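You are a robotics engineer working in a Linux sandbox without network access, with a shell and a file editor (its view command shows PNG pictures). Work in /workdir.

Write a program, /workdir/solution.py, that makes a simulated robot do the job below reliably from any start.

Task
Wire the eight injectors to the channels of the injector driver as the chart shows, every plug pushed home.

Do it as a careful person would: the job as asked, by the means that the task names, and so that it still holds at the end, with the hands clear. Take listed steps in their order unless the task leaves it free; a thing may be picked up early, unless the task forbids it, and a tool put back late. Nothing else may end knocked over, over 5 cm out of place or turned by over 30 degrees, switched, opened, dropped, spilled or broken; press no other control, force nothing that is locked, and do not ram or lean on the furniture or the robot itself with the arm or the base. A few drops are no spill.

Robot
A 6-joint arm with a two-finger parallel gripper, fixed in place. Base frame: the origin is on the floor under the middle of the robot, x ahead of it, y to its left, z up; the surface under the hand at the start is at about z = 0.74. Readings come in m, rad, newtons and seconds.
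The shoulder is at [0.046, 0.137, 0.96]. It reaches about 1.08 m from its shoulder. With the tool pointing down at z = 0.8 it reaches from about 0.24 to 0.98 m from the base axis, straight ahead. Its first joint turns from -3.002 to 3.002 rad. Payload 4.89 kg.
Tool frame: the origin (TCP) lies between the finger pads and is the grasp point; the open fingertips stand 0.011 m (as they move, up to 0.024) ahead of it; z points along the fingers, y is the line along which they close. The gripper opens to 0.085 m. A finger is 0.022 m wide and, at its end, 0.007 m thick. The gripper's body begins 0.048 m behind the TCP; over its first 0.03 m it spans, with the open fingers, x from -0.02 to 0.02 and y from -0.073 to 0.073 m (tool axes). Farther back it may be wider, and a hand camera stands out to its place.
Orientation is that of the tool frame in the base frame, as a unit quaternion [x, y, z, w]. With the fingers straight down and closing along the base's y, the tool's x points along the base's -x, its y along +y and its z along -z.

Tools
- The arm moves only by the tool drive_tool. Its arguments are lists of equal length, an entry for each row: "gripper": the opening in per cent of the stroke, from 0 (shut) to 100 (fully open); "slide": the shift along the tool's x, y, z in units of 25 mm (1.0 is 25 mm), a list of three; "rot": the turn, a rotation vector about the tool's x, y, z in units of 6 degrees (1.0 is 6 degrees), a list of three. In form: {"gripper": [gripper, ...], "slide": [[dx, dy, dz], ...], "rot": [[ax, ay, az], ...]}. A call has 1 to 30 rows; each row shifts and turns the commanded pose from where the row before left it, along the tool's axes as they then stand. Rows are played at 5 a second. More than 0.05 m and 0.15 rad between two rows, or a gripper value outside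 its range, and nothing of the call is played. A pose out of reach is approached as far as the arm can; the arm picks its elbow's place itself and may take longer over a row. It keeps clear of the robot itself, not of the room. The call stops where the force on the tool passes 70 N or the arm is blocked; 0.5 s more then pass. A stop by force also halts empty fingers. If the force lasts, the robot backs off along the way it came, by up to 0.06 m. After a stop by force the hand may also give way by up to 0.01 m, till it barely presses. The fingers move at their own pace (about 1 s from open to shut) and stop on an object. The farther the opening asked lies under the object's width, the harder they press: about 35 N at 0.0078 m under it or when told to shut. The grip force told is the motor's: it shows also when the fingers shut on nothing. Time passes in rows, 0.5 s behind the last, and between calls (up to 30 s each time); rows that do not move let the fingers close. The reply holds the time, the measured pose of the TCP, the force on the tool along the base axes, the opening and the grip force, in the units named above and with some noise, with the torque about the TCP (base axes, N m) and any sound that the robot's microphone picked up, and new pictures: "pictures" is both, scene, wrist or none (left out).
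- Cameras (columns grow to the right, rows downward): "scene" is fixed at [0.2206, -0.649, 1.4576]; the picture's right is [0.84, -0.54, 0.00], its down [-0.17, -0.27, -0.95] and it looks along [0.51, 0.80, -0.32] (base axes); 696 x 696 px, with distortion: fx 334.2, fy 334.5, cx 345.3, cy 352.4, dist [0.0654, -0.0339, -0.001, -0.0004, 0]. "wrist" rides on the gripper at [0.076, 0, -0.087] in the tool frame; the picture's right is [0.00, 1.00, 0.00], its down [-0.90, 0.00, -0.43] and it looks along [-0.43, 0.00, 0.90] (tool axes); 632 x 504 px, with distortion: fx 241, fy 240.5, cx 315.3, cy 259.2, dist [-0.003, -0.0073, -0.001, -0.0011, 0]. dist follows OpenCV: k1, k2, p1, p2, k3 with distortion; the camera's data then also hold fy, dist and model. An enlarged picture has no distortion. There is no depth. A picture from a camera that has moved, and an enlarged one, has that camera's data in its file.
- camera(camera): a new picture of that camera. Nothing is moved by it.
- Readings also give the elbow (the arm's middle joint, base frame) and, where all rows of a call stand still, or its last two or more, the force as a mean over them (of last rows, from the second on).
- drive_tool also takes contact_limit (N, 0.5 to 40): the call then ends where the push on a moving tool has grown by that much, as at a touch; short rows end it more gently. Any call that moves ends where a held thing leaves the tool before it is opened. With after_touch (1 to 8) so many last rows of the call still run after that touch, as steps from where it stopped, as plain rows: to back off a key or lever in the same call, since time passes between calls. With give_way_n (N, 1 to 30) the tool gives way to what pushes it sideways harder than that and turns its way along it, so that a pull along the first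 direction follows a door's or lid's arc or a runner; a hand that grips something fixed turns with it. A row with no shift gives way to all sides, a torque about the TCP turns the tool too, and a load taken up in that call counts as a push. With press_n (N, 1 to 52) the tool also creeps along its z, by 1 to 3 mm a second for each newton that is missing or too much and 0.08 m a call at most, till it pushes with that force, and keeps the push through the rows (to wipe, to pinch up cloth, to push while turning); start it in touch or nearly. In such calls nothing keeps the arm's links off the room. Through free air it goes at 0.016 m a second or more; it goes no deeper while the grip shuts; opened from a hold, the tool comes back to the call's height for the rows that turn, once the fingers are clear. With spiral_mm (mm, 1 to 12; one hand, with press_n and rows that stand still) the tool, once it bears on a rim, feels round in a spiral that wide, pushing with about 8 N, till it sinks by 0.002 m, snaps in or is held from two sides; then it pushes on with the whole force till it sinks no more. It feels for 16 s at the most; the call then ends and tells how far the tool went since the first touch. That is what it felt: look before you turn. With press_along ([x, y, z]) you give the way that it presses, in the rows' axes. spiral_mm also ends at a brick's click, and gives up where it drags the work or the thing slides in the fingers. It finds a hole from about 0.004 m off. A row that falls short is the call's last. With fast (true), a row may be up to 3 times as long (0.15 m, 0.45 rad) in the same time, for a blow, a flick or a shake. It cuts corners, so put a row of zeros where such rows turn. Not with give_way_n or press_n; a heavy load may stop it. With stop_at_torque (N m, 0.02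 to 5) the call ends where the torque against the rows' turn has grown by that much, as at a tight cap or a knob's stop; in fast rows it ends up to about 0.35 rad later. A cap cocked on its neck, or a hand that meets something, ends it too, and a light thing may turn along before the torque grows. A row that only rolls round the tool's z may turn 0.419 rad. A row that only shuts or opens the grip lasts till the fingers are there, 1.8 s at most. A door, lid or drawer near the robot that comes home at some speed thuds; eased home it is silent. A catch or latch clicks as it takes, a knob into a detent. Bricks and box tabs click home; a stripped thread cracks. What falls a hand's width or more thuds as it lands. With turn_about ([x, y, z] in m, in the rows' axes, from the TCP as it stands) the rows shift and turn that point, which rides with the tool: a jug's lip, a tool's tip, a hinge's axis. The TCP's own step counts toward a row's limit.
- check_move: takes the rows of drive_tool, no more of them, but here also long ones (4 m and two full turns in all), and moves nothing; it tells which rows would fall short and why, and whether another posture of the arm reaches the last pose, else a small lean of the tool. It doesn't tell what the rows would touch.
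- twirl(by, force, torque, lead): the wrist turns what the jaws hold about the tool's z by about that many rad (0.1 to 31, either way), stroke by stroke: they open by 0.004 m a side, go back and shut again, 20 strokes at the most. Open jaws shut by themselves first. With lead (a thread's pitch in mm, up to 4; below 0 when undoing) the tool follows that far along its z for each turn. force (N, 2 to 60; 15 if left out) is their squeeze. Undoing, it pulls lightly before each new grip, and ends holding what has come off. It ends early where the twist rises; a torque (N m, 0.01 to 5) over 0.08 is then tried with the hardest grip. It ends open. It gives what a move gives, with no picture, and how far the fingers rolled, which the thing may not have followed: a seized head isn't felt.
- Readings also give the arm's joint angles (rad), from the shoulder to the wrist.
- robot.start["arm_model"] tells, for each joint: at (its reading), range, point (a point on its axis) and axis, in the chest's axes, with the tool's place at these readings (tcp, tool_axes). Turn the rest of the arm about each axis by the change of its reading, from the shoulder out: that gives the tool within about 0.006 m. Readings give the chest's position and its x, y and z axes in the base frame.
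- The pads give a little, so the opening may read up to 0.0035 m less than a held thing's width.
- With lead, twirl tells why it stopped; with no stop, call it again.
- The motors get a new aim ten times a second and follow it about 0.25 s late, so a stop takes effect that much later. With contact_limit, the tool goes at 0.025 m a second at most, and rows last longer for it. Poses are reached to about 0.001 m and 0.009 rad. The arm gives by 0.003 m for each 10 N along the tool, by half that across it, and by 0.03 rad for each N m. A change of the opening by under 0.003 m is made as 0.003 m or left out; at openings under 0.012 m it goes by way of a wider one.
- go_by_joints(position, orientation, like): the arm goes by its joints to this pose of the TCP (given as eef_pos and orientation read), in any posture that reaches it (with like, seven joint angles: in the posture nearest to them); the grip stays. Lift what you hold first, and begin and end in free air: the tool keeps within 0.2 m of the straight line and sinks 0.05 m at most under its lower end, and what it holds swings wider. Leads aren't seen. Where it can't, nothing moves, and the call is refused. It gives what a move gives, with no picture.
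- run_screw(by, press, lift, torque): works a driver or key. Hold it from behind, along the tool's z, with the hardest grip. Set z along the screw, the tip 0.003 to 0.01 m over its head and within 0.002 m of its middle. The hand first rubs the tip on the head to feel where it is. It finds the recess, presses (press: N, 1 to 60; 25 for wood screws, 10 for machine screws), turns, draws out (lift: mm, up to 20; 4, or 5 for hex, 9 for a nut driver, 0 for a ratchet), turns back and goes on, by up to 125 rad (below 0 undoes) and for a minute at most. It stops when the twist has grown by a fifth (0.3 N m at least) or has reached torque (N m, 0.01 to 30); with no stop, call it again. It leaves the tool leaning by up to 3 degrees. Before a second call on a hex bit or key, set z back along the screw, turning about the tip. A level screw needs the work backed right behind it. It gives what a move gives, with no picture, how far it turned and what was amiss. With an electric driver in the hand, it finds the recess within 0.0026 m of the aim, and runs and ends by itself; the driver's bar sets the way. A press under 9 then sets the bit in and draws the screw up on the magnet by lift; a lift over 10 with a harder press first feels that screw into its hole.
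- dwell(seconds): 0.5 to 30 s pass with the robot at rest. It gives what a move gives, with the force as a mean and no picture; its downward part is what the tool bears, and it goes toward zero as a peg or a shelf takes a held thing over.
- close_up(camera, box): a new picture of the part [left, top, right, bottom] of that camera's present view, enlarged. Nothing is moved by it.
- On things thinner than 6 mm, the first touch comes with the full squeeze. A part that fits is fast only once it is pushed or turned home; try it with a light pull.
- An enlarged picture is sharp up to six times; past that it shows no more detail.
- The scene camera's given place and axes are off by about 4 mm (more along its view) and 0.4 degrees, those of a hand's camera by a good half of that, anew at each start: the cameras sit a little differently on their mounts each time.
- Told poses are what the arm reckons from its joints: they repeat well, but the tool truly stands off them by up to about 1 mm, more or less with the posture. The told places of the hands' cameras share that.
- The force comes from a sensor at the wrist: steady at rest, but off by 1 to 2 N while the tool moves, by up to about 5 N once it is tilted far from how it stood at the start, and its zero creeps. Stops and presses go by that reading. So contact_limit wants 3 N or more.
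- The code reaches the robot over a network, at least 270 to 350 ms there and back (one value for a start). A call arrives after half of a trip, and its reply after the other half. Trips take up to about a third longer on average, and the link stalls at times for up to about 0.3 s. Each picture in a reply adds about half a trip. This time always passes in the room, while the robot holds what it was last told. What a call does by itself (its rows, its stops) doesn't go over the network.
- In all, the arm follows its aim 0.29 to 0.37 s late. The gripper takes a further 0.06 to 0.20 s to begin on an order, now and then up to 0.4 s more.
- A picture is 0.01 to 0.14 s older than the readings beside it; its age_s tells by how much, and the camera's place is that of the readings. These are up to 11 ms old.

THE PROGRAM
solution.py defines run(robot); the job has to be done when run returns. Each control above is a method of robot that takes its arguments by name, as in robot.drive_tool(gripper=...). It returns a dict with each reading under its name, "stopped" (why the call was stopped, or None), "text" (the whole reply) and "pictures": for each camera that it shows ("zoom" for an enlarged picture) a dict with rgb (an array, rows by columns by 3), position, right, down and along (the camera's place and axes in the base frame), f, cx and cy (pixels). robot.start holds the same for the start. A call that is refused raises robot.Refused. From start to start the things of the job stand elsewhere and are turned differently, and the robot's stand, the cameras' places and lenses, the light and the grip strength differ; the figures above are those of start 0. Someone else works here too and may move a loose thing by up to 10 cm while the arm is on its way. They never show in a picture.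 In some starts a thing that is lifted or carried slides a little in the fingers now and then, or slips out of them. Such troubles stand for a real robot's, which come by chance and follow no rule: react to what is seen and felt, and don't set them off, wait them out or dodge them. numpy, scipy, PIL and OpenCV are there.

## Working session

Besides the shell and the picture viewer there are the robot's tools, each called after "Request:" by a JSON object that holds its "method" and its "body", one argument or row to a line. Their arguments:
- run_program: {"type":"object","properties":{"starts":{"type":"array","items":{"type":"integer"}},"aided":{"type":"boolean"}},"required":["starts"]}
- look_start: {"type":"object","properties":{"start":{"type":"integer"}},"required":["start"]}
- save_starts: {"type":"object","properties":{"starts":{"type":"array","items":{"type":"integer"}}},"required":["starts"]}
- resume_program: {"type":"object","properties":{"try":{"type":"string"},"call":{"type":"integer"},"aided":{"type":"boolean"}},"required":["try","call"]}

Start 0 reads:
t: 0.0
eef_pos: [0.6115, 0.189, 1.0644]
orientation: [0.0, 1.0, 0.0, 0.001]
force: [0.0, 0.0, 0.0]
ft_torque: [0.0, 0.0, 0.0]
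width: 0.0853
grip_force: 0.0
joint angles: [0.098, 0.194, 0.0, 1.559, 1.752, 1.571, 0.098]
elbow: [0.1399, 0.0151, 1.3769]
chest position: [0.0, 0.0, 0.96]
chest axes: [[1.0, 0.0, 0.0], [0.0, 1.0, 0.0], [0.0, 0.0, 1.0]]
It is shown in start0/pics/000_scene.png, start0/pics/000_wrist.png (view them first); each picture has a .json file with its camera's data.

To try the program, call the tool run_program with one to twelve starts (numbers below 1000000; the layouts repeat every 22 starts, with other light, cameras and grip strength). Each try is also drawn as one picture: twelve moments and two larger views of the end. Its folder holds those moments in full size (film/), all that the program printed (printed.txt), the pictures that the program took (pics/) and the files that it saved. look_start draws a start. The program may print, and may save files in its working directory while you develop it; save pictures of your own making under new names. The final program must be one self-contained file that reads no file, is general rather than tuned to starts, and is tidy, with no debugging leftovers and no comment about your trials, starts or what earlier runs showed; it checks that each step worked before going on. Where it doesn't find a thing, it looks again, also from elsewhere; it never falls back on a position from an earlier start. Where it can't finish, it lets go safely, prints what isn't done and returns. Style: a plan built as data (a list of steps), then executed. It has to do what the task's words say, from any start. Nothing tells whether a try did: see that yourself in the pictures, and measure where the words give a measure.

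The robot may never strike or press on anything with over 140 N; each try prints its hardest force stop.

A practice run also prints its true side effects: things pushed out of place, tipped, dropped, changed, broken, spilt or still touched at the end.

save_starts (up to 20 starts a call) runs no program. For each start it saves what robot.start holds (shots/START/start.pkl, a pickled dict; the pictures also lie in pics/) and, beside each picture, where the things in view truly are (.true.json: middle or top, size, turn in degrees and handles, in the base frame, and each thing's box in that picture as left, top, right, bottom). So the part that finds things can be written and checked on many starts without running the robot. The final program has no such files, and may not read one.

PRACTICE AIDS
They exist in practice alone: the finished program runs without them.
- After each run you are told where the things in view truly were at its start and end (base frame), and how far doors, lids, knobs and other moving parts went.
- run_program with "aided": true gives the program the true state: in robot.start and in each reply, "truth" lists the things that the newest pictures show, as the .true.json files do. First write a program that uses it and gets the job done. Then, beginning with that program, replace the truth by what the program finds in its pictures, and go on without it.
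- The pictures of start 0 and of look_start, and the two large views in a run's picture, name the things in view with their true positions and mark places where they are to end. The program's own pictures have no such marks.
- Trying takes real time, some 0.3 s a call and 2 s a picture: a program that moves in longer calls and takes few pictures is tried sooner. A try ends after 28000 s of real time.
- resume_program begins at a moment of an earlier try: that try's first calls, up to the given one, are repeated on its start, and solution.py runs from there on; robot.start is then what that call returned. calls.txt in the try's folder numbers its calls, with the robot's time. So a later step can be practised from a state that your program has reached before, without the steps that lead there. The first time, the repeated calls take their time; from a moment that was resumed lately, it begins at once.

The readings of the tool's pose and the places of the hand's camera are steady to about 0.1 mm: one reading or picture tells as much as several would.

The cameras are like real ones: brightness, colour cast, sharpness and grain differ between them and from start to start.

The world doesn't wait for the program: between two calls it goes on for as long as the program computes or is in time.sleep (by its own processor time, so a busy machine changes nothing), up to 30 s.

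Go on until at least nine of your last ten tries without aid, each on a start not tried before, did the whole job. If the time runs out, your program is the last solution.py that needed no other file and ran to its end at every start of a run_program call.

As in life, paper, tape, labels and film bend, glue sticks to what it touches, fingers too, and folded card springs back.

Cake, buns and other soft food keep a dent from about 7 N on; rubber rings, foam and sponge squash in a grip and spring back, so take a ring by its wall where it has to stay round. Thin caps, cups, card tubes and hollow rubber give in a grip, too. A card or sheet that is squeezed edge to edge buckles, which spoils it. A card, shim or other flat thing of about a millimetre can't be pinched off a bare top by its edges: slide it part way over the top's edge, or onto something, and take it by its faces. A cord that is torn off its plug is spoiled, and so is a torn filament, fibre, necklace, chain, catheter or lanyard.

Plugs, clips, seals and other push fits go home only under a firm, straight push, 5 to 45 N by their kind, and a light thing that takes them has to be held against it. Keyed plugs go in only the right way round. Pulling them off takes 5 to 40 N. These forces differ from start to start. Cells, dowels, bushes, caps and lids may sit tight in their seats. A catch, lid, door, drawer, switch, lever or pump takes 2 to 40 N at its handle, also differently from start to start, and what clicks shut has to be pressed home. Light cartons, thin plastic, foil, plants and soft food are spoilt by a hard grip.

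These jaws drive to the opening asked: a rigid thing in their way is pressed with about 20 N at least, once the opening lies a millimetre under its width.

```bash
cd /workdir; ls -laR . | head -50; cat start0/pics/*.json; nproc; free -g; python3 -c "import sys, numpy, scipy, cv2, PIL; print(sys.version, numpy.__version__, scipy.__version__, cv2.__version__, PIL.__version__)"
```

```text
.:
total 16
drwxr-xr-x  4 agent agent 4096 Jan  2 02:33 .
drwxr-xr-x 22 root  root  4096 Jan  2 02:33 ..
drwxr-xr-x  2 agent agent 4096 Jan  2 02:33 pics
drwxr-xr-x  3 agent agent 4096 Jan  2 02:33 start0

./pics:
total 8
drwxr-xr-x 2 agent agent 4096 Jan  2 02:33 .
drwxr-xr-x 4 agent agent 4096 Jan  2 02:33 ..

./start0:
total 12
drwxr-xr-x 3 agent agent 4096 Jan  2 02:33 .
drwxr-xr-x 4 agent agent 4096 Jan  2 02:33 ..
drwxr-xr-x 2 agent agent 4096 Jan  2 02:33 pics

./start0/pics:
total 1260
drwxr-xr-x 2 agent agent   4096 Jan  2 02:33 .
drwxr-xr-x 3 agent agent   4096 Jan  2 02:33 ..
-rw-r--r-- 1 agent agent    275 Jan  1  1970 000_scene.json
-rw-r--r-- 1 agent agent 738673 Jan  1  1970 000_scene.png
-rw-r--r-- 1 agent agent    271 Jan  1  1970 000_wrist.json
-rw-r--r-- 1 agent agent 531656 Jan  1  1970 000_wrist.png
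{"position": [0.2206, -0.649, 1.4576], "right": [0.8437, -0.5369, 0.0], "down": [-0.1708, -0.2685, -0.948], "along": [0.509, 0.7998, -0.3182], "f": 334.2, "cx": 345.3, "cy": 352.4, "fy": 334.5, "dist": [0.0654, -0.0339, -0.001, -0.0004, 0], "model": "radial", "age_s": 0.049}{"position": [0.535, 0.1881, 1.1511], "right": [0.0008, 1.0, -0.0], "down": [0.9017, -0.0007, 0.4323], "along": [0.4323, -0.0004, -0.9017], "f": 241.0, "cx": 315.3, "cy": 259.2, "fy": 240.5, "dist": [-0.003, -0.0073, -0.001, -0.0011, 0], "model": "radial", "age_s": 0.04}2
               total        used        free      shared  buff/cache   available
Mem:               3           0           3           0           0           3
Swap:              0           0           0
3.13.15 (main, Aug  5 2026, 12:25:43) [GCC 15.3.0] 2.3.5 1.16.1 4.12.0 12.3.0
```

View /workdir/start0/pics/000_scene.png

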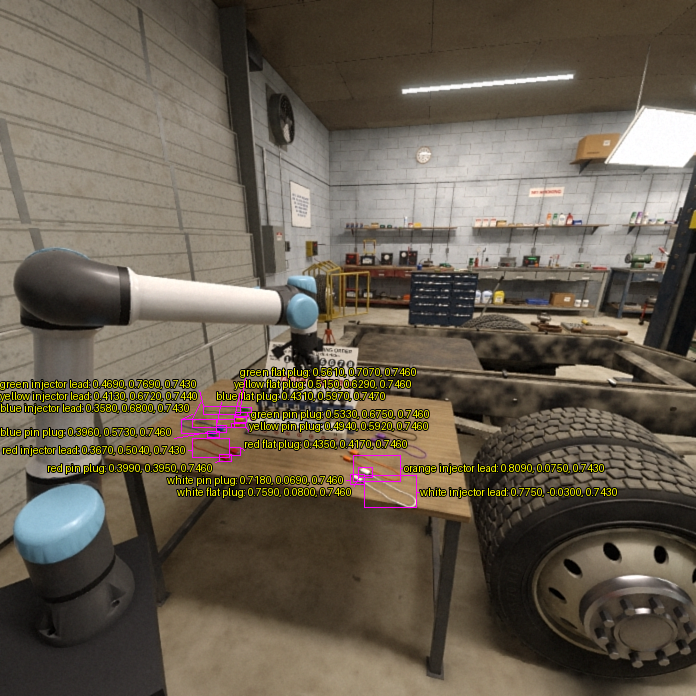

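View /workdir/start0/pics/000_wrist.png

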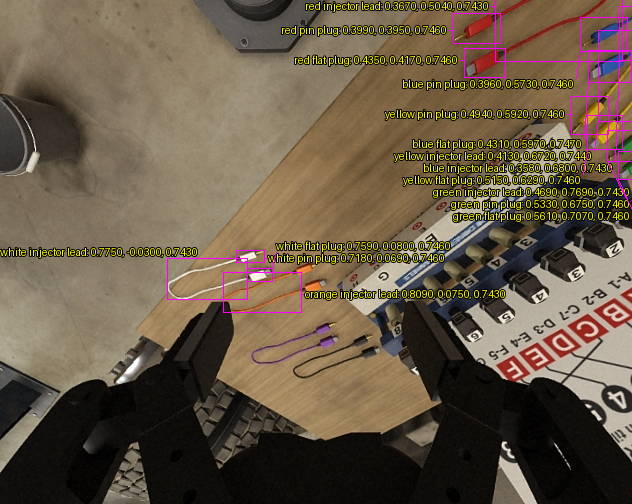

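Request:
{"method": "save_starts", "body": {
  "starts": [0,1,2,3,4,5,6,7,8,9,10,11]
}}

```text
shots/0: start.pkl, pics/000_scene.true.json, pics/000_wrist.true.json
shots/1: start.pkl, pics/000_scene.true.json, pics/000_wrist.true.json
shots/2: start.pkl, pics/000_scene.true.json, pics/000_wrist.true.json
shots/3: start.pkl, pics/000_scene.true.json, pics/000_wrist.true.json
shots/4: start.pkl, pics/000_scene.true.json, pics/000_wrist.true.json
shots/5: start.pkl, pics/000_scene.true.json, pics/000_wrist.true.json
shots/6: start.pkl, pics/000_scene.true.json, pics/000_wrist.true.json
shots/7: start.pkl, pics/000_scene.true.json, pics/000_wrist.true.json
shots/8: start.pkl, pics/000_scene.true.json, pics/000_wrist.true.json
shots/9: start.pkl, pics/000_scene.true.json, pics/000_wrist.true.json
shots/10: start.pkl, pics/000_scene.true.json, pics/000_wrist.true.json
shots/11: start.pkl, pics/000_scene.true.json, pics/000_wrist.true.json
```

```bash
cd /workdir; ls -R shots/0; cat shots/0/pics/000_scene.true.json; echo; cat shots/0/pics/000_wrist.true.json; python3 -c "
import pickle
d=pickle.load(open('shots/0/start.pkl','rb'))
for k,v in d.items():
    if k=='pictures':
        for kk,vv in v.items(): print(kk,{a:(b if a!='rgb' else b.shape) for a,b in vv.items()})
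    else: print(k,v)
"
```

```text
shots/0:
pics
start.pkl

shots/0/pics:
000_scene.json
000_scene.png
000_scene.true.json
000_wrist.json
000_wrist.png
000_wrist.true.json
{"time_s": 0.0, "things": [{"name": "red injector lead", "centre": [0.367, 0.504, 0.743], "corners": [[0.387, 0.418, 0.746], [0.424, 0.437, 0.746], [0.344, 0.572, 0.742], [0.322, 0.56, 0.742]], "top_z": 0.746, "box": [192, 438, 229, 457]}, {"name": "red pin plug", "centre": [0.399, 0.395, 0.746], "size": [0.013, 0.013, 0.056], "yaw": -153.0, "tilt": 90, "foot_top_z": [0.74, 0.753], "box": [219, 454, 231, 461]}, {"name": "red flat plug", "centre": [0.435, 0.417, 0.746], "size": [0.017, 0.013, 0.05], "yaw": -153.0, "tilt": 90, "foot_top_z": [0.74, 0.753], "box": [229, 447, 240, 455]}, {"name": "blue injector lead", "centre": [0.358, 0.68, 0.743], "corners": [[0.383, 0.595, 0.746], [0.42, 0.617, 0.748], [0.331, 0.749, 0.742], [0.308, 0.733, 0.742]], "top_z": 0.748, "box": [181, 419, 216, 433]}, {"name": "blue pin plug", "centre": [0.396, 0.573, 0.746], "size": [0.013, 0.013, 0.056], "yaw": -150.0, "tilt": 90, "foot_top_z": [0.74, 0.753], "box": [207, 431, 219, 437]}, {"name": "blue flat plug", "centre": [0.431, 0.597, 0.747], "size": [0.017, 0.013, 0.05], "yaw": -150.0, "tilt": 88, "foot_top_z": [0.74, 0.754], "box": [216, 425, 226, 432]}, {"name": "yellow injector lead", "centre": [0.413, 0.672, 0.744], "corners": [[0.347, 0.698, 0.744], [0.473, 0.607, 0.746], [0.496, 0.642, 0.747], [0.367, 0.726, 0.746]], "top_z": 0.747, "box": [192, 419, 234, 427]}, {"name": "yellow pin plug", "centre": [0.494, 0.592, 0.746], "size": [0.013, 0.013, 0.056], "yaw": -124.0, "tilt": 90, "foot_top_z": [0.74, 0.753], "box": [231, 423, 245, 427]}, {"name": "yellow flat plug", "centre": [0.515, 0.629, 0.746], "size": [0.017,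 0.013, 0.05], "yaw": -124.0, "tilt": 90, "foot_top_z": [0.74, 0.753], "box": [234, 417, 246, 422]}, {"name": "green injector lead", "centre": [0.469, 0.769, 0.743], "corners": [[0.408, 0.803, 0.742], [0.515, 0.693, 0.746], [0.544, 0.723, 0.746], [0.43, 0.828, 0.742]], "top_z": 0.746, "box": [203, 406, 240, 414]}, {"name": "green pin plug", "centre": [0.533, 0.675, 0.746], "size": [0.013, 0.013, 0.056], "yaw": -135.0, "tilt": 90, "foot_top_z": [0.74, 0.753], "box": [235, 412, 247, 416]}, {"name": "green flat plug", "centre": [0.561, 0.707, 0.746], "size": [0.017, 0.013, 0.05], "yaw": -135.0, "tilt": 90, "foot_top_z": [0.74, 0.753], "box": [240, 407, 251, 412]}, {"name": "white injector lead", "centre": [0.775, -0.03, 0.743], "corners": [[0.783, -0.102, 0.742], [0.816, -0.088, 0.742], [0.767, 0.058, 0.746], [0.727, 0.044, 0.746]], "top_z": 0.746, "box": [364, 475, 416, 507]}, {"name": "white pin plug", "centre": [0.718, 0.069, 0.746], "size": [0.013, 0.013, 0.056], "yaw": 19.0, "tilt": 90, "foot_top_z": [0.74, 0.753], "box": [350, 474, 364, 484]}, {"name": "white flat plug", "centre": [0.759, 0.08, 0.746], "size": [0.017, 0.013, 0.05], "yaw": 19.0, "tilt": 90, "foot_top_z": [0.74, 0.753], "box": [358, 467, 372, 477]}, {"name": "orange injector lead", "centre": [0.809, 0.075, 0.743], "corners": [[0.818, 0.005, 0.742], [0.848, 0.013, 0.742], [0.795, 0.162, 0.746], [0.756, 0.146, 0.746]], "top_z": 0.746, "box": [353, 455, 400, 481]}]}
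{"time_s": 0.0, "things": [{"name": "red injector lead", "centre": [0.367, 0.504, 0.743], "corners": [[0.387, 0.418, 0.746], [0.424, 0.437, 0.746], [0.344, 0.572, 0.742], [0.322, 0.56, 0.742]], "top_z": 0.746, "box": [495, -23, 622, 61]}, {"name": "red pin plug", "centre": [0.399, 0.395, 0.746], "size": [0.013, 0.013, 0.056], "yaw": -153.0, "tilt": 90, "foot_top_z": [0.74, 0.753], "box": [453, 13, 500, 43]}, {"name": "red flat plug", "centre": [0.435, 0.417, 0.746], "size": [0.017, 0.013, 0.05], "yaw": -153.0, "tilt": 90, "foot_top_z": [0.74, 0.753], "box": [464, 48, 505, 77]}, {"name": "blue injector lead", "centre": [0.358, 0.68, 0.743], "corners": [[0.383, 0.595, 0.746], [0.42, 0.617, 0.748], [0.331, 0.749, 0.742], [0.308, 0.733, 0.742]], "top_z": 0.748, "box": [619, 6, 652, 60]}, {"name": "blue pin plug", "centre": [0.396, 0.573, 0.746], "size": [0.013, 0.013, 0.056], "yaw": -150.0, "tilt": 90, "foot_top_z": [0.74, 0.753], "box": [580, 17, 627, 51]}, {"name": "blue flat plug", "centre": [0.431, 0.597, 0.747], "size": [0.017, 0.013, 0.05], "yaw": -150.0, "tilt": 88, "foot_top_z": [0.74, 0.754], "box": [588, 50, 631, 82]}, {"name": "yellow injector lead", "centre": [0.413, 0.672, 0.744], "corners": [[0.347, 0.698, 0.744], [0.473, 0.607, 0.746], [0.496, 0.642, 0.747], [0.367, 0.726, 0.746]], "top_z": 0.747, "box": [598, 30, 659, 121]}, {"name": "yellow pin plug", "centre": [0.494, 0.592, 0.746], "size": [0.013, 0.013, 0.056], "yaw": -124.0, "tilt": 90, "foot_top_z": [0.74, 0.753], "box": [571, 96, 608, 134]}, {"name": "yellow flat plug", "centre": [0.515, 0.629, 0.746], "size": [0.017, 0.013, 0.05], "yaw": -124.0, "tilt": 90, "foot_top_z": [0.74, 0.753], "box": [587, 115, 622, 149]}, {"name": "green injector lead", "centre": [0.469, 0.769, 0.743], "corners": [[0.408, 0.803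, 0.742], [0.515, 0.693, 0.746], [0.544, 0.723, 0.746], [0.43, 0.828, 0.742]], "top_z": 0.746, "box": [641, 115, 661, 155]}, {"name": "green pin plug", "centre": [0.533, 0.675, 0.746], "size": [0.013, 0.013, 0.056], "yaw": -135.0, "tilt": 90, "foot_top_z": [0.74, 0.753], "box": [607, 130, 646, 161]}, {"name": "green flat plug", "centre": [0.561, 0.707, 0.746], "size": [0.017, 0.013, 0.05], "yaw": -135.0, "tilt": 90, "foot_top_z": [0.74, 0.753], "box": [618, 151, 652, 179]}, {"name": "white injector lead", "centre": [0.775, -0.03, 0.743], "corners": [[0.783, -0.102, 0.742], [0.816, -0.088, 0.742], [0.767, 0.058, 0.746], [0.727, 0.044, 0.746]], "top_z": 0.746, "box": [167, 258, 247, 299]}, {"name": "white pin plug", "centre": [0.718, 0.069, 0.746], "size": [0.013, 0.013, 0.056], "yaw": 19.0, "tilt": 90, "foot_top_z": [0.74, 0.753], "box": [236, 250, 264, 262]}, {"name": "white flat plug", "centre": [0.759, 0.08, 0.746], "size": [0.017, 0.013, 0.05], "yaw": 19.0, "tilt": 90, "foot_top_z": [0.74, 0.753], "box": [247, 268, 272, 281]}, {"name": "orange injector lead", "centre": [0.809, 0.075, 0.743], "corners": [[0.818, 0.005, 0.742], [0.848, 0.013, 0.742], [0.795, 0.162, 0.746], [0.756, 0.146, 0.746]], "top_z": 0.746, "box": [223, 272, 301, 312]}]}stopped None
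text t: 0.0
eef_pos: [0.6115, 0.189, 1.0644]
orientation: [0.0, 1.0, 0.0, 0.001]
force: [0.0, 0.0, 0.0]
ft_torque: [0.0, 0.0, 0.0]
width: 0.0853
grip_force: 0.0
joint angles: [0.098, 0.194, 0.0, 1.559, 1.752, 1.571, 0.098]
elbow: [0.1399, 0.0151, 1.3769]
chest position: [0.0, 0.0, 0.96]
chest axes: [[1.0, 0.0, 0.0], [0.0, 1.0, 0.0], [0.0, 0.0, 1.0]]
t 0.0
eef_pos [0.6115, 0.189, 1.0644]
orientation [0.0, 1.0, 0.0, 0.001]
force [0.0, 0.0, 0.0]
ft_torque [0.0, 0.0, 0.0]
width 0.0853
grip_force 0.0
joint angles [0.098, 0.194, 0.0, 1.559, 1.752, 1.571, 0.098]
elbow [0.1399, 0.0151, 1.3769]
chest position [0.0, 0.0, 0.96]
chest axes [[1.0, 0.0, 0.0], [0.0, 1.0, 0.0], [0.0, 0.0, 1.0]]
scene {'position': array([ 0.2206, -0.649 ,  1.4576]), 'right': array([ 0.8437, -0.5369,  0.    ]), 'down': array([-0.1708, -0.2685, -0.948 ]), 'along': array([ 0.509 ,  0.7998, -0.3182]), 'f': 334.2, 'cx': 345.3, 'cy': 352.4, 'fy': 334.5, 'dist': array([ 0.0654, -0.0339, -0.001 , -0.0004,  0.    ]), 'model': 'radial', 'age_s': 0.049, 'rgb': (696, 696, 3)}
wrist {'position': array([0.535 , 0.1881, 1.1511]), 'right': array([ 8.e-04,  1.e+00, -0.e+00]), 'down': array([ 9.017e-01, -7.000e-04,  4.323e-01]), 'along': array([ 4.323e-01, -4.000e-04, -9.017e-01]), 'f': 241.0, 'cx': 315.3, 'cy': 259.2, 'fy': 240.5, 'dist': array([-0.003 , -0.0073, -0.001 , -0.0011,  0.    ]), 'model': 'radial', 'age_s': 0.04, 'rgb': (504, 632, 3)}
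arm_model {'at': [0.09809, 0.19303, 0.0, 1.55875, 1.75283, 1.57097, 0.09844], 'range': [[-2.96706, 2.96706], [-1.65806, 1.95477], [0.0, 0.0], [0.03491, 2.86234], [-1.15192, 4.76475], [-2.96706, 2.96706], [-3.05433, 3.05433]], 'point': [[0.06, 0.0, 0.0], [0.0465, 0.1373, 0.0], [0.0465, 0.1373, 0.0], [0.1404, 0.0149, 0.4171], [0.5242, 0.0527, 0.3466], [0.5117, 0.1791, 0.3466], [0.6114, 0.1889, 0.2467]], 'axis': [[0.0, 0.0, 1.0], [-0.0979, 0.9952, 0.0], [0.0, 0.0, 0.0], [-0.0979, 0.9952, 0.0], [0.0979, -0.9952, 0.0], [-0.9952, -0.0979, -0.0011], [0.0011, 0.0, -1.0]], 'slides': [False, False, False, False, False, False, False], 'tcp': [0.6115, 0.1889, 0.1046], 'tool_axes': [[-1.0, 0.0004, -0.0011], [0.0004, 1.0, 0.0], [0.0011, 0.0, -1.0]]}
```

View /workdir/shots/0/pics/000_wrist.png

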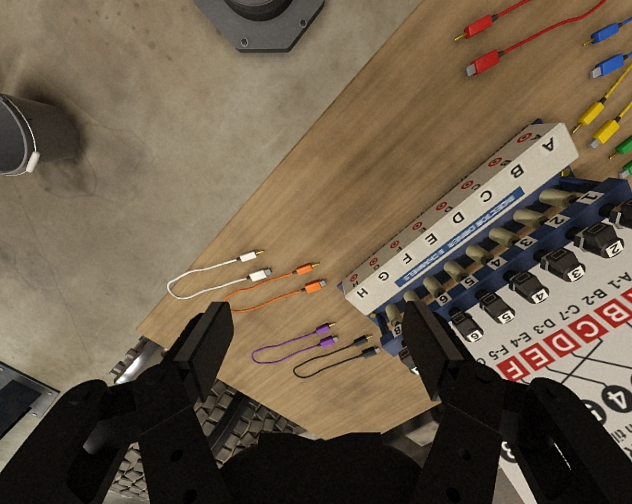

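View /workdir/shots/0/pics/000_scene.png

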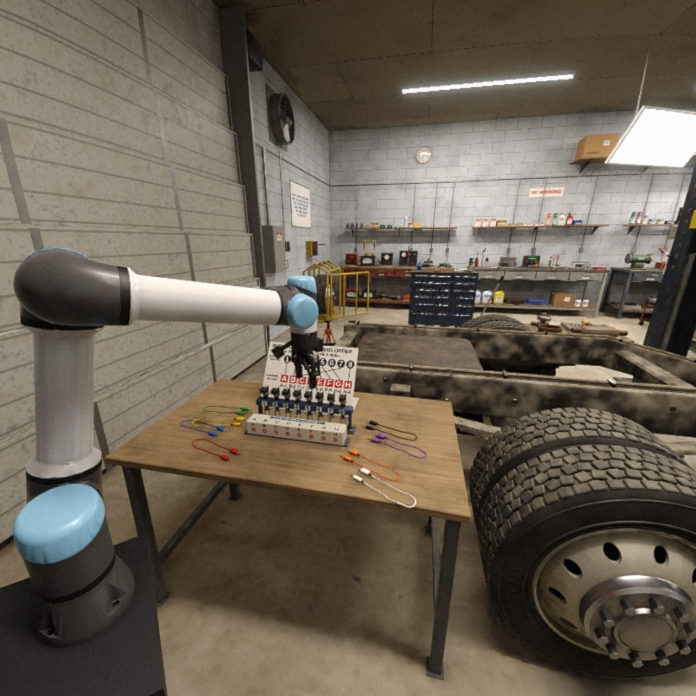

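```bash
cd /workdir; python3 -c "
from PIL import Image
ims=[Image.open(f'shots/{i}/pics/000_wrist.png') for i in range(12)]
print([i.size for i in ims])
for b in range(2):
    W=Image.new('RGB',(632*3,504*2))
    for k in range(6): W.paste(ims[b*6+k],((k%3)*632,(k//3)*504))
    W.save(f'pics/w{b}.png')
ims=[Image.open(f'shots/{i}/pics/000_scene.png') for i in range(12)]
print([i.size for i in ims])
for b in range(2):
    W=Image.new('RGB',(696*3,696*2))
    for k in range(6): W.paste(ims[b*6+k],((k%3)*696,(k//3)*696))
    W.save(f'pics/s{b}.png')
"
```

```text
[(632, 504), (632, 504), (632, 504), (632, 504), (632, 504), (632, 504), (632, 504), (632, 504), (632, 504), (632, 504), (632, 504), (632, 504)]
[(696, 696), (696, 696), (696, 696), (696, 696), (696, 696), (696, 696), (696, 696), (696, 696), (696, 696), (696, 696), (696, 696), (696, 696)]
```

View /workdir/pics/w0.png

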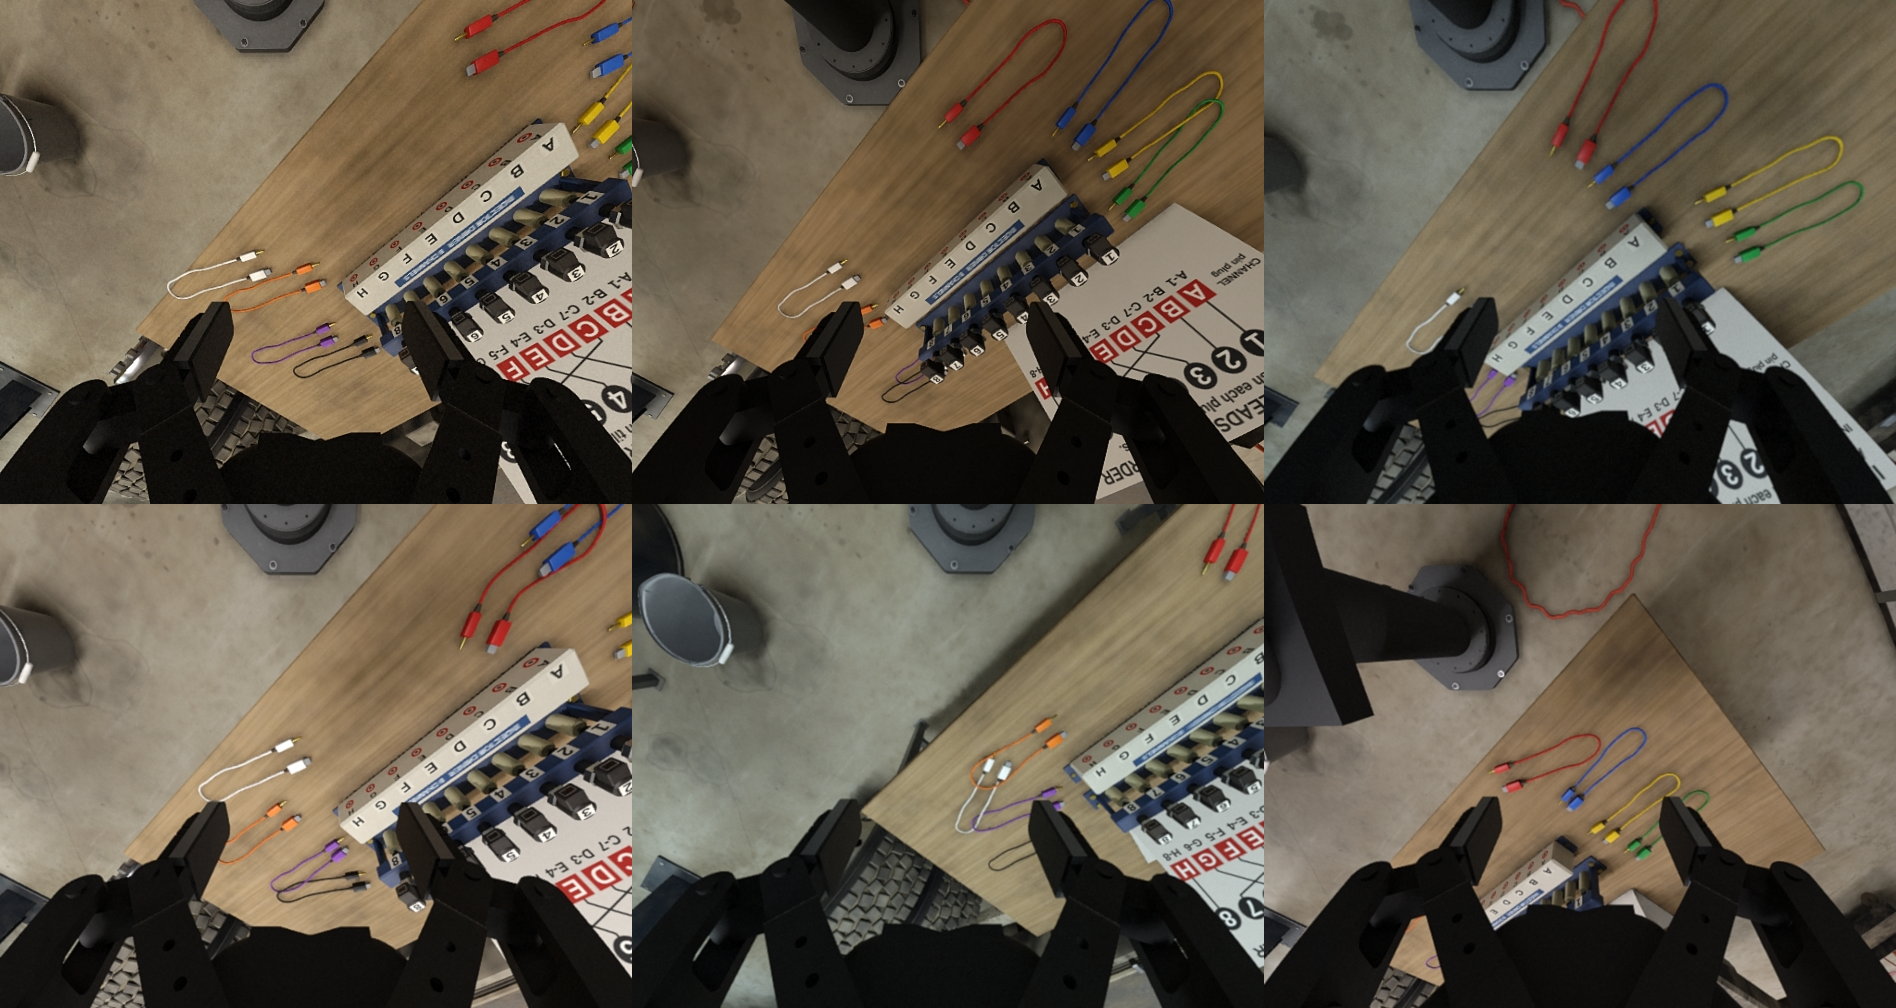

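View /workdir/pics/s0.png

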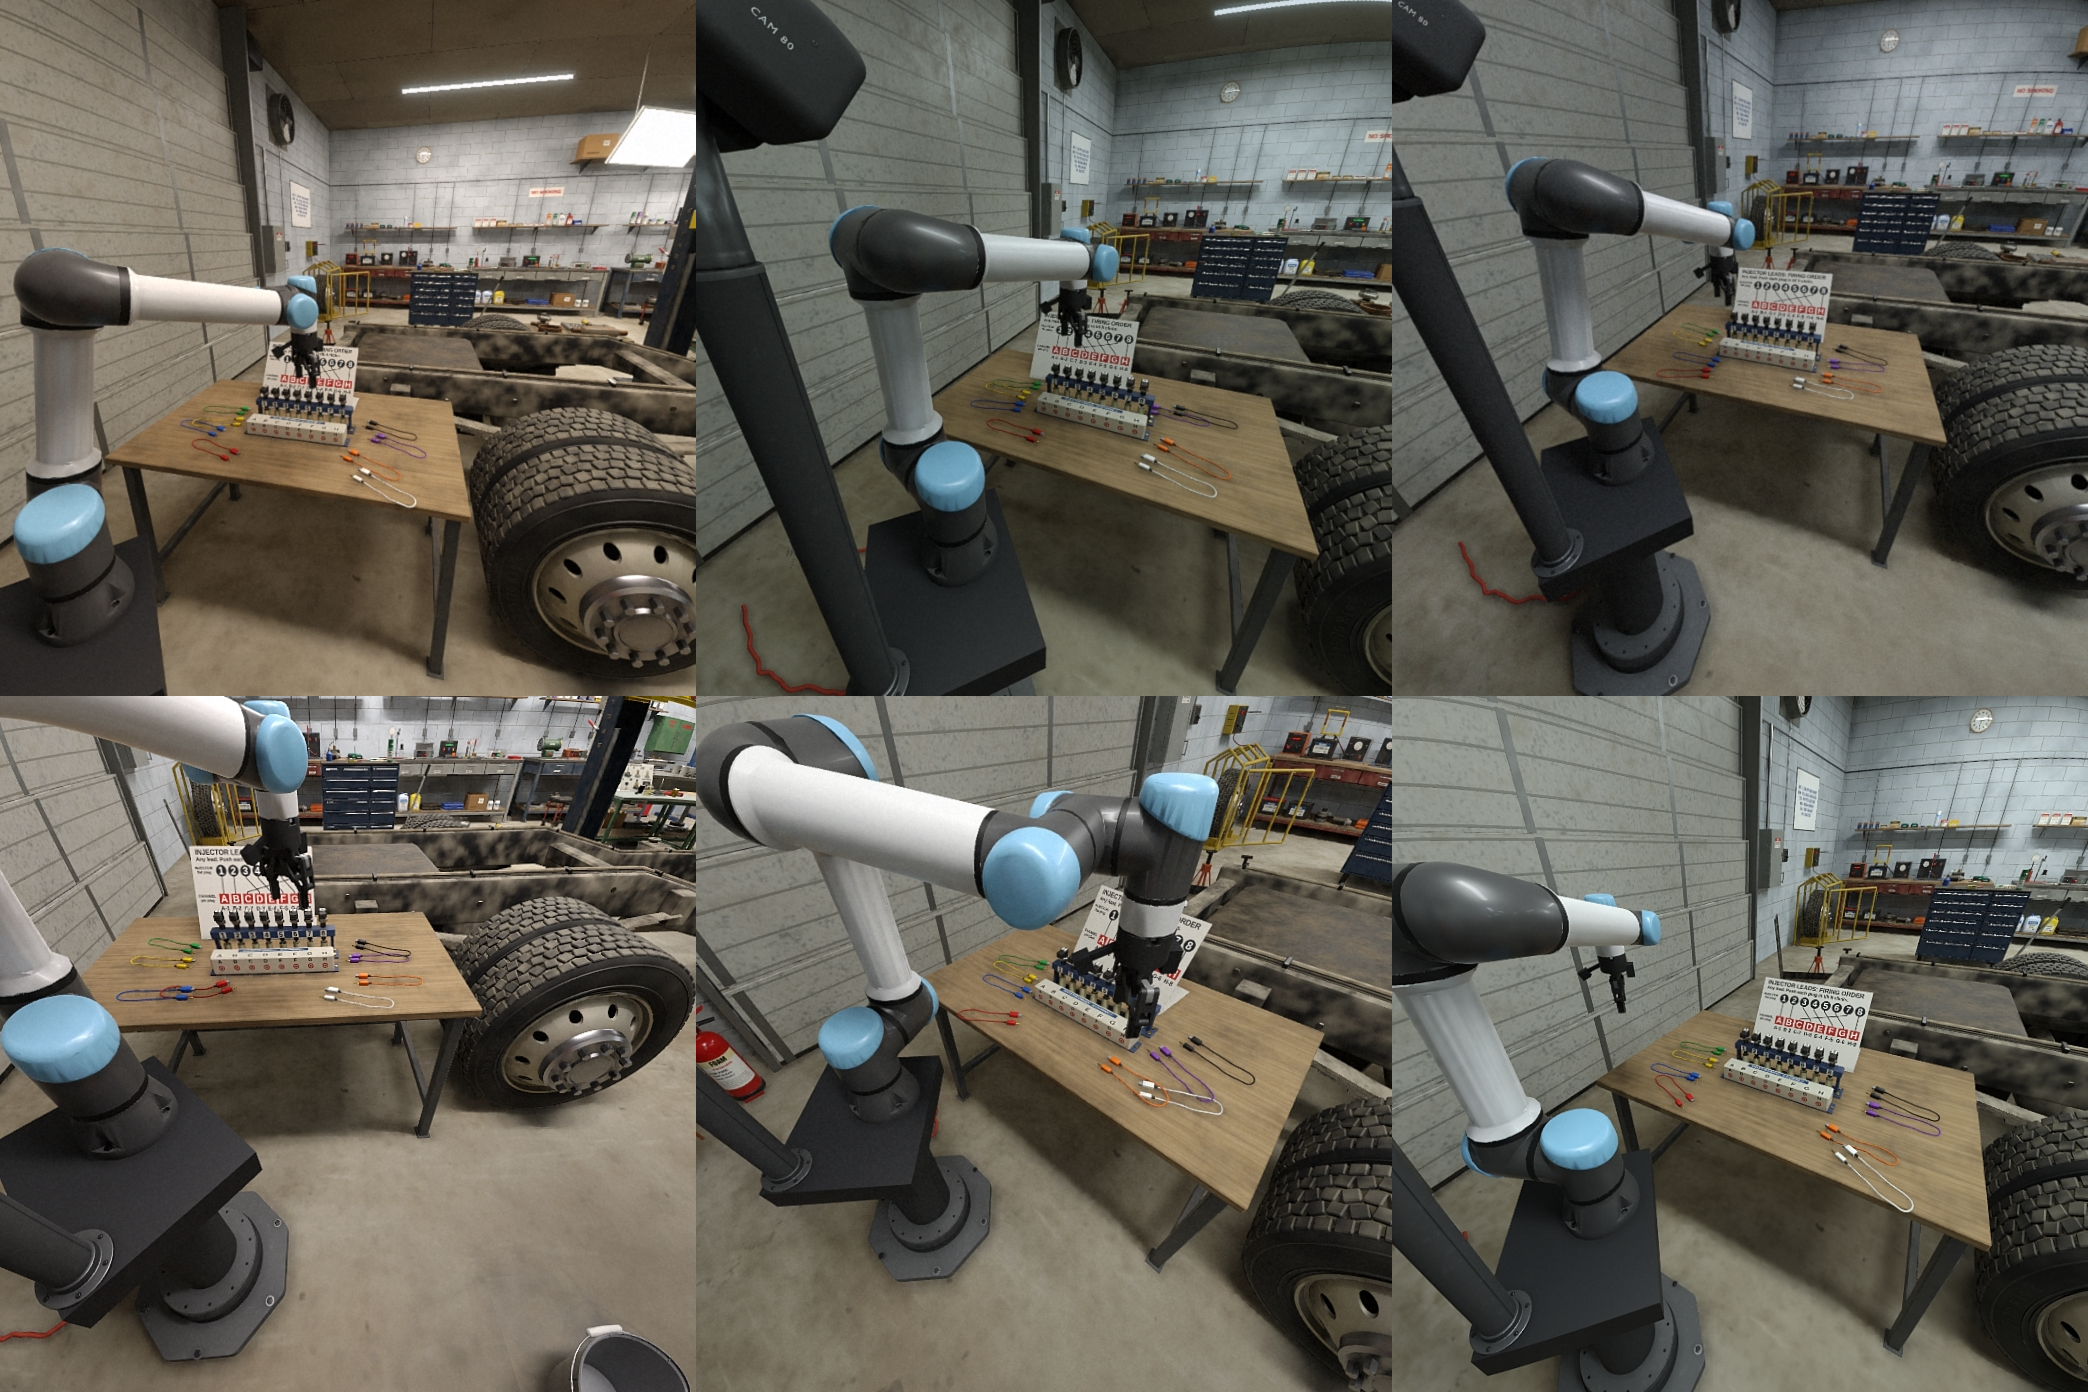

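View /workdir/pics/w1.png

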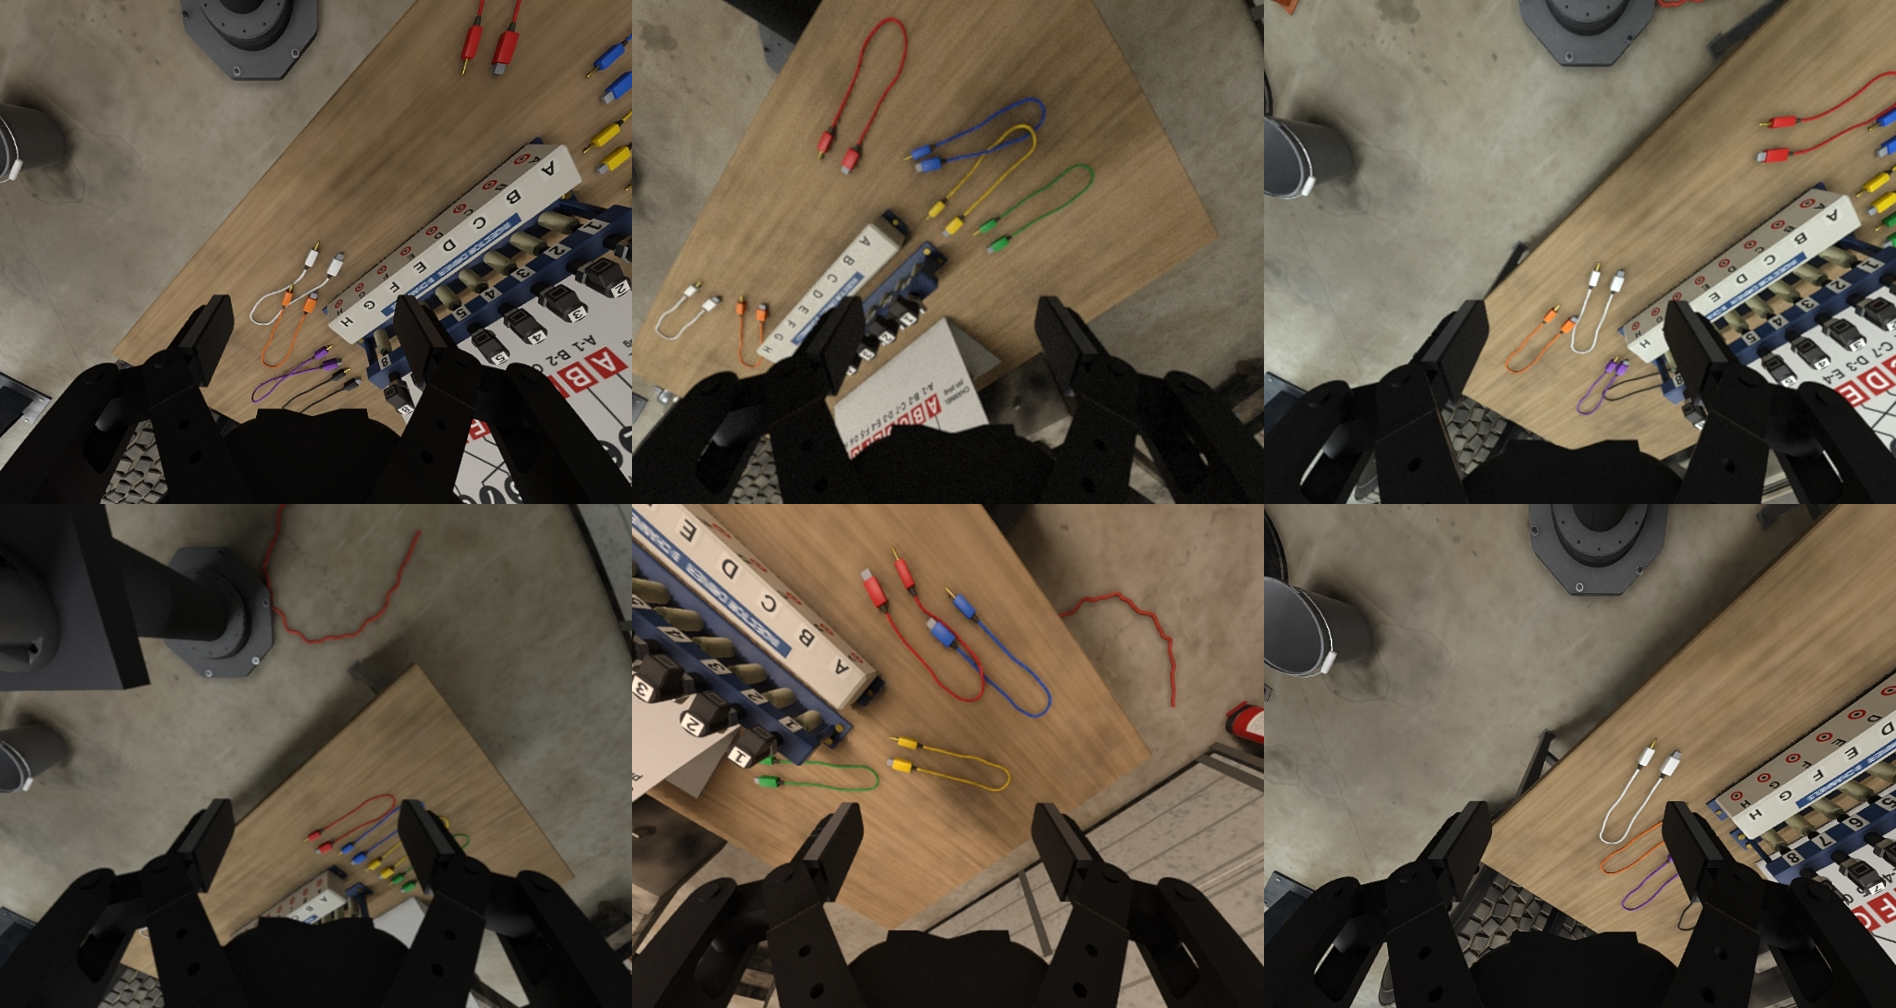

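View /workdir/pics/s1.png

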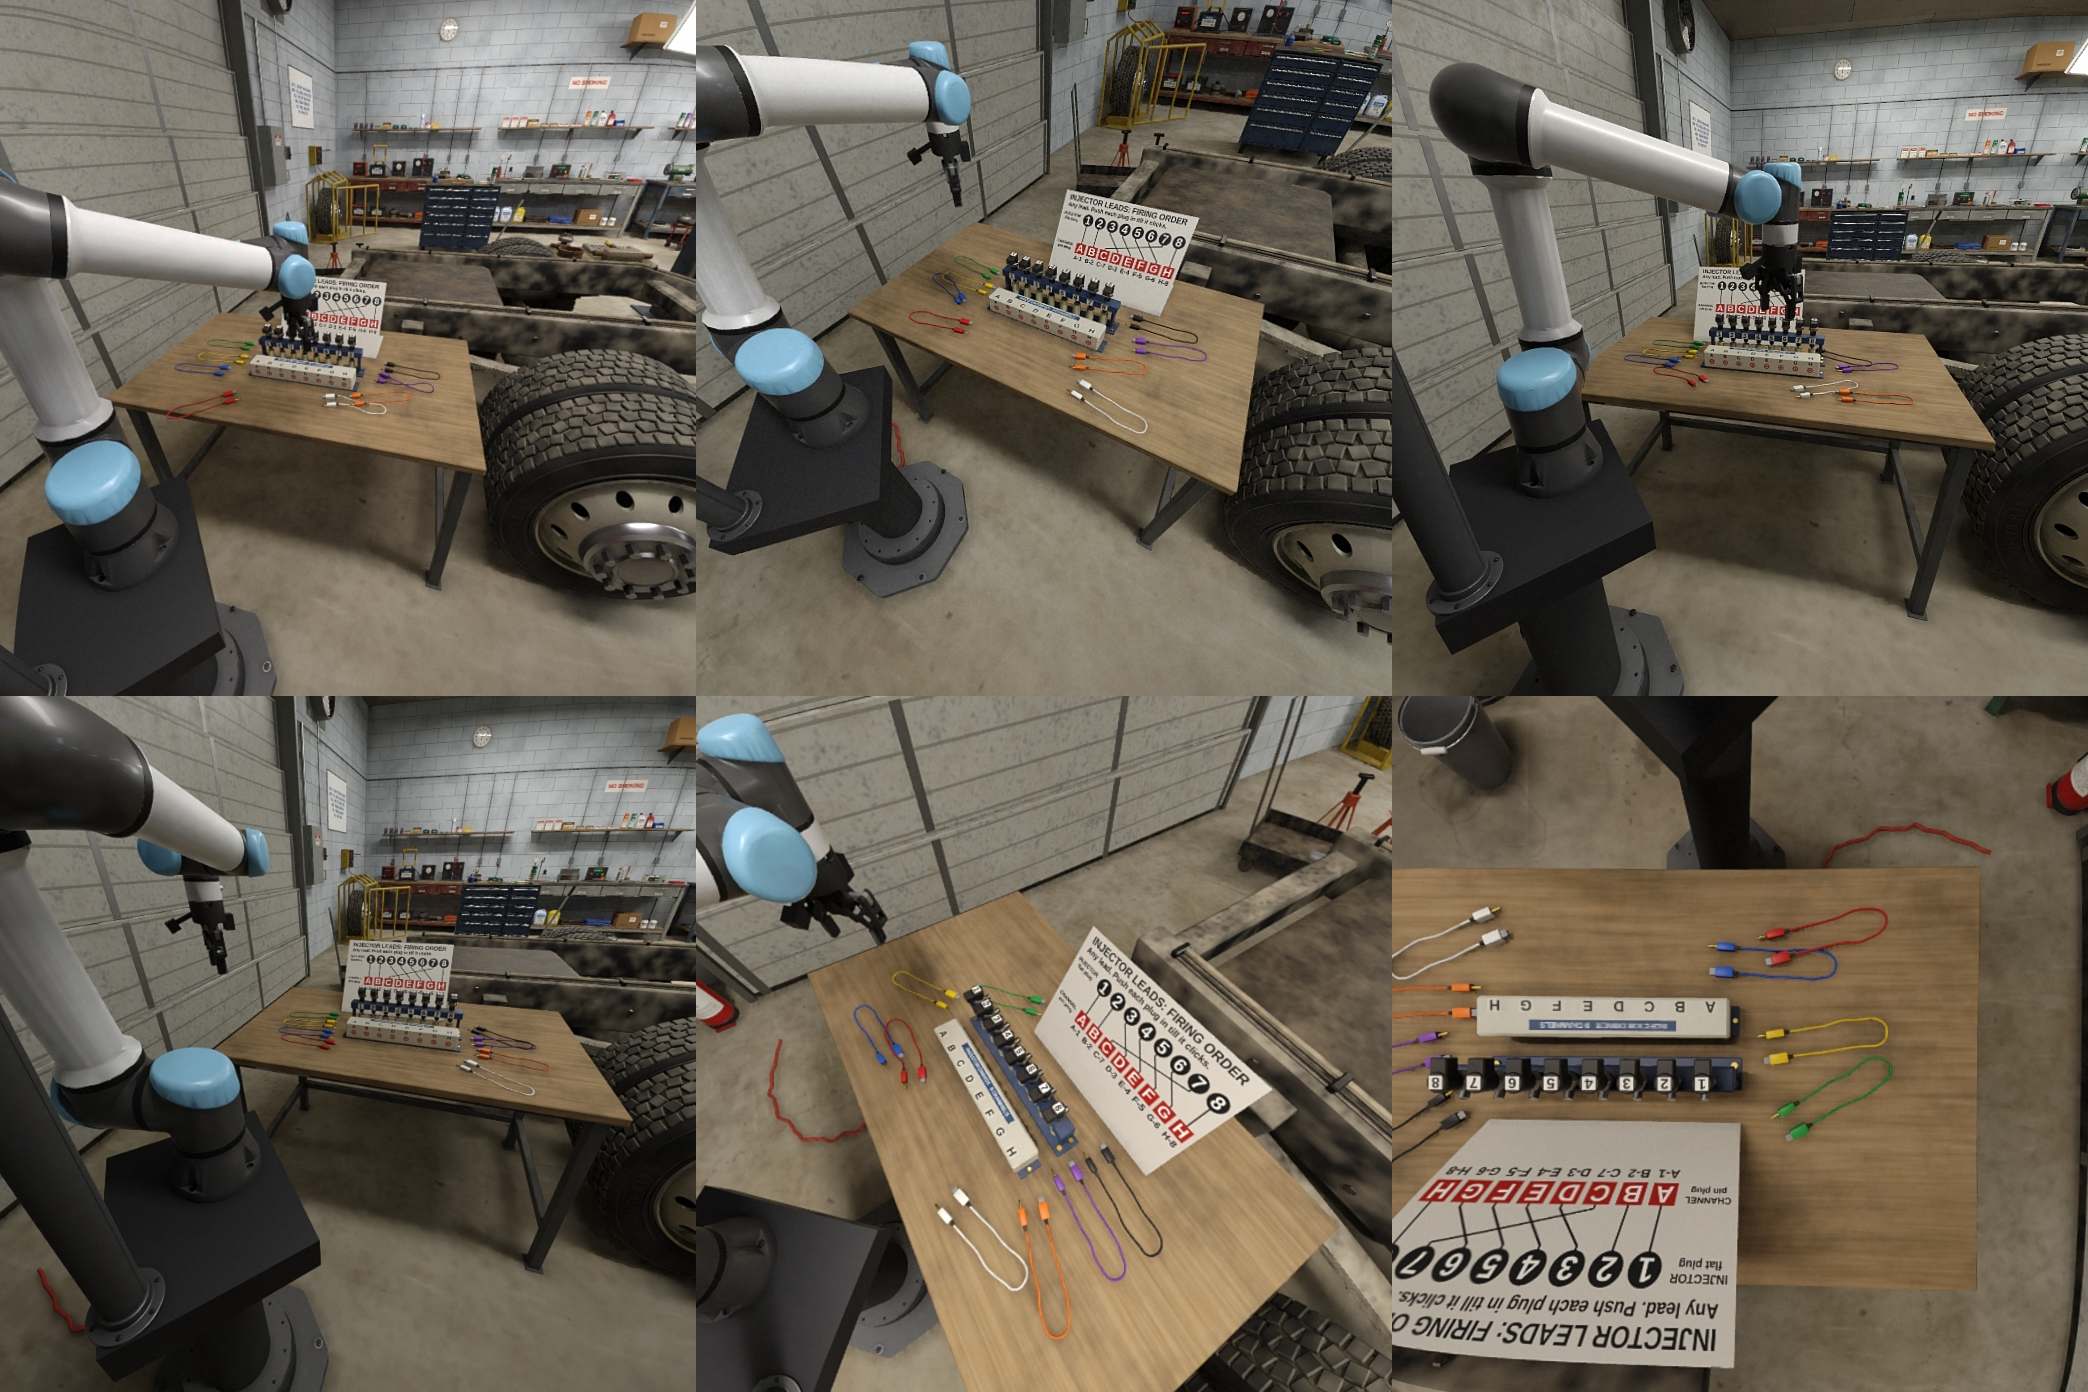

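Request:
{"method": "save_starts", "body": {
  "starts": [12,13,14,15,16,17,18,19,20,21]
}}

```text
shots/12: start.pkl, pics/000_scene.true.json, pics/000_wrist.true.json
shots/13: start.pkl, pics/000_scene.true.json, pics/000_wrist.true.json
shots/14: start.pkl, pics/000_scene.true.json, pics/000_wrist.true.json
shots/15: start.pkl, pics/000_scene.true.json, pics/000_wrist.true.json
shots/16: start.pkl, pics/000_scene.true.json, pics/000_wrist.true.json
shots/17: start.pkl, pics/000_scene.true.json, pics/000_wrist.true.json
shots/18: start.pkl, pics/000_scene.true.json, pics/000_wrist.true.json
shots/19: start.pkl, pics/000_scene.true.json, pics/000_wrist.true.json
shots/20: start.pkl, pics/000_scene.true.json, pics/000_wrist.true.json
shots/21: start.pkl, pics/000_scene.true.json, pics/000_wrist.true.json
```

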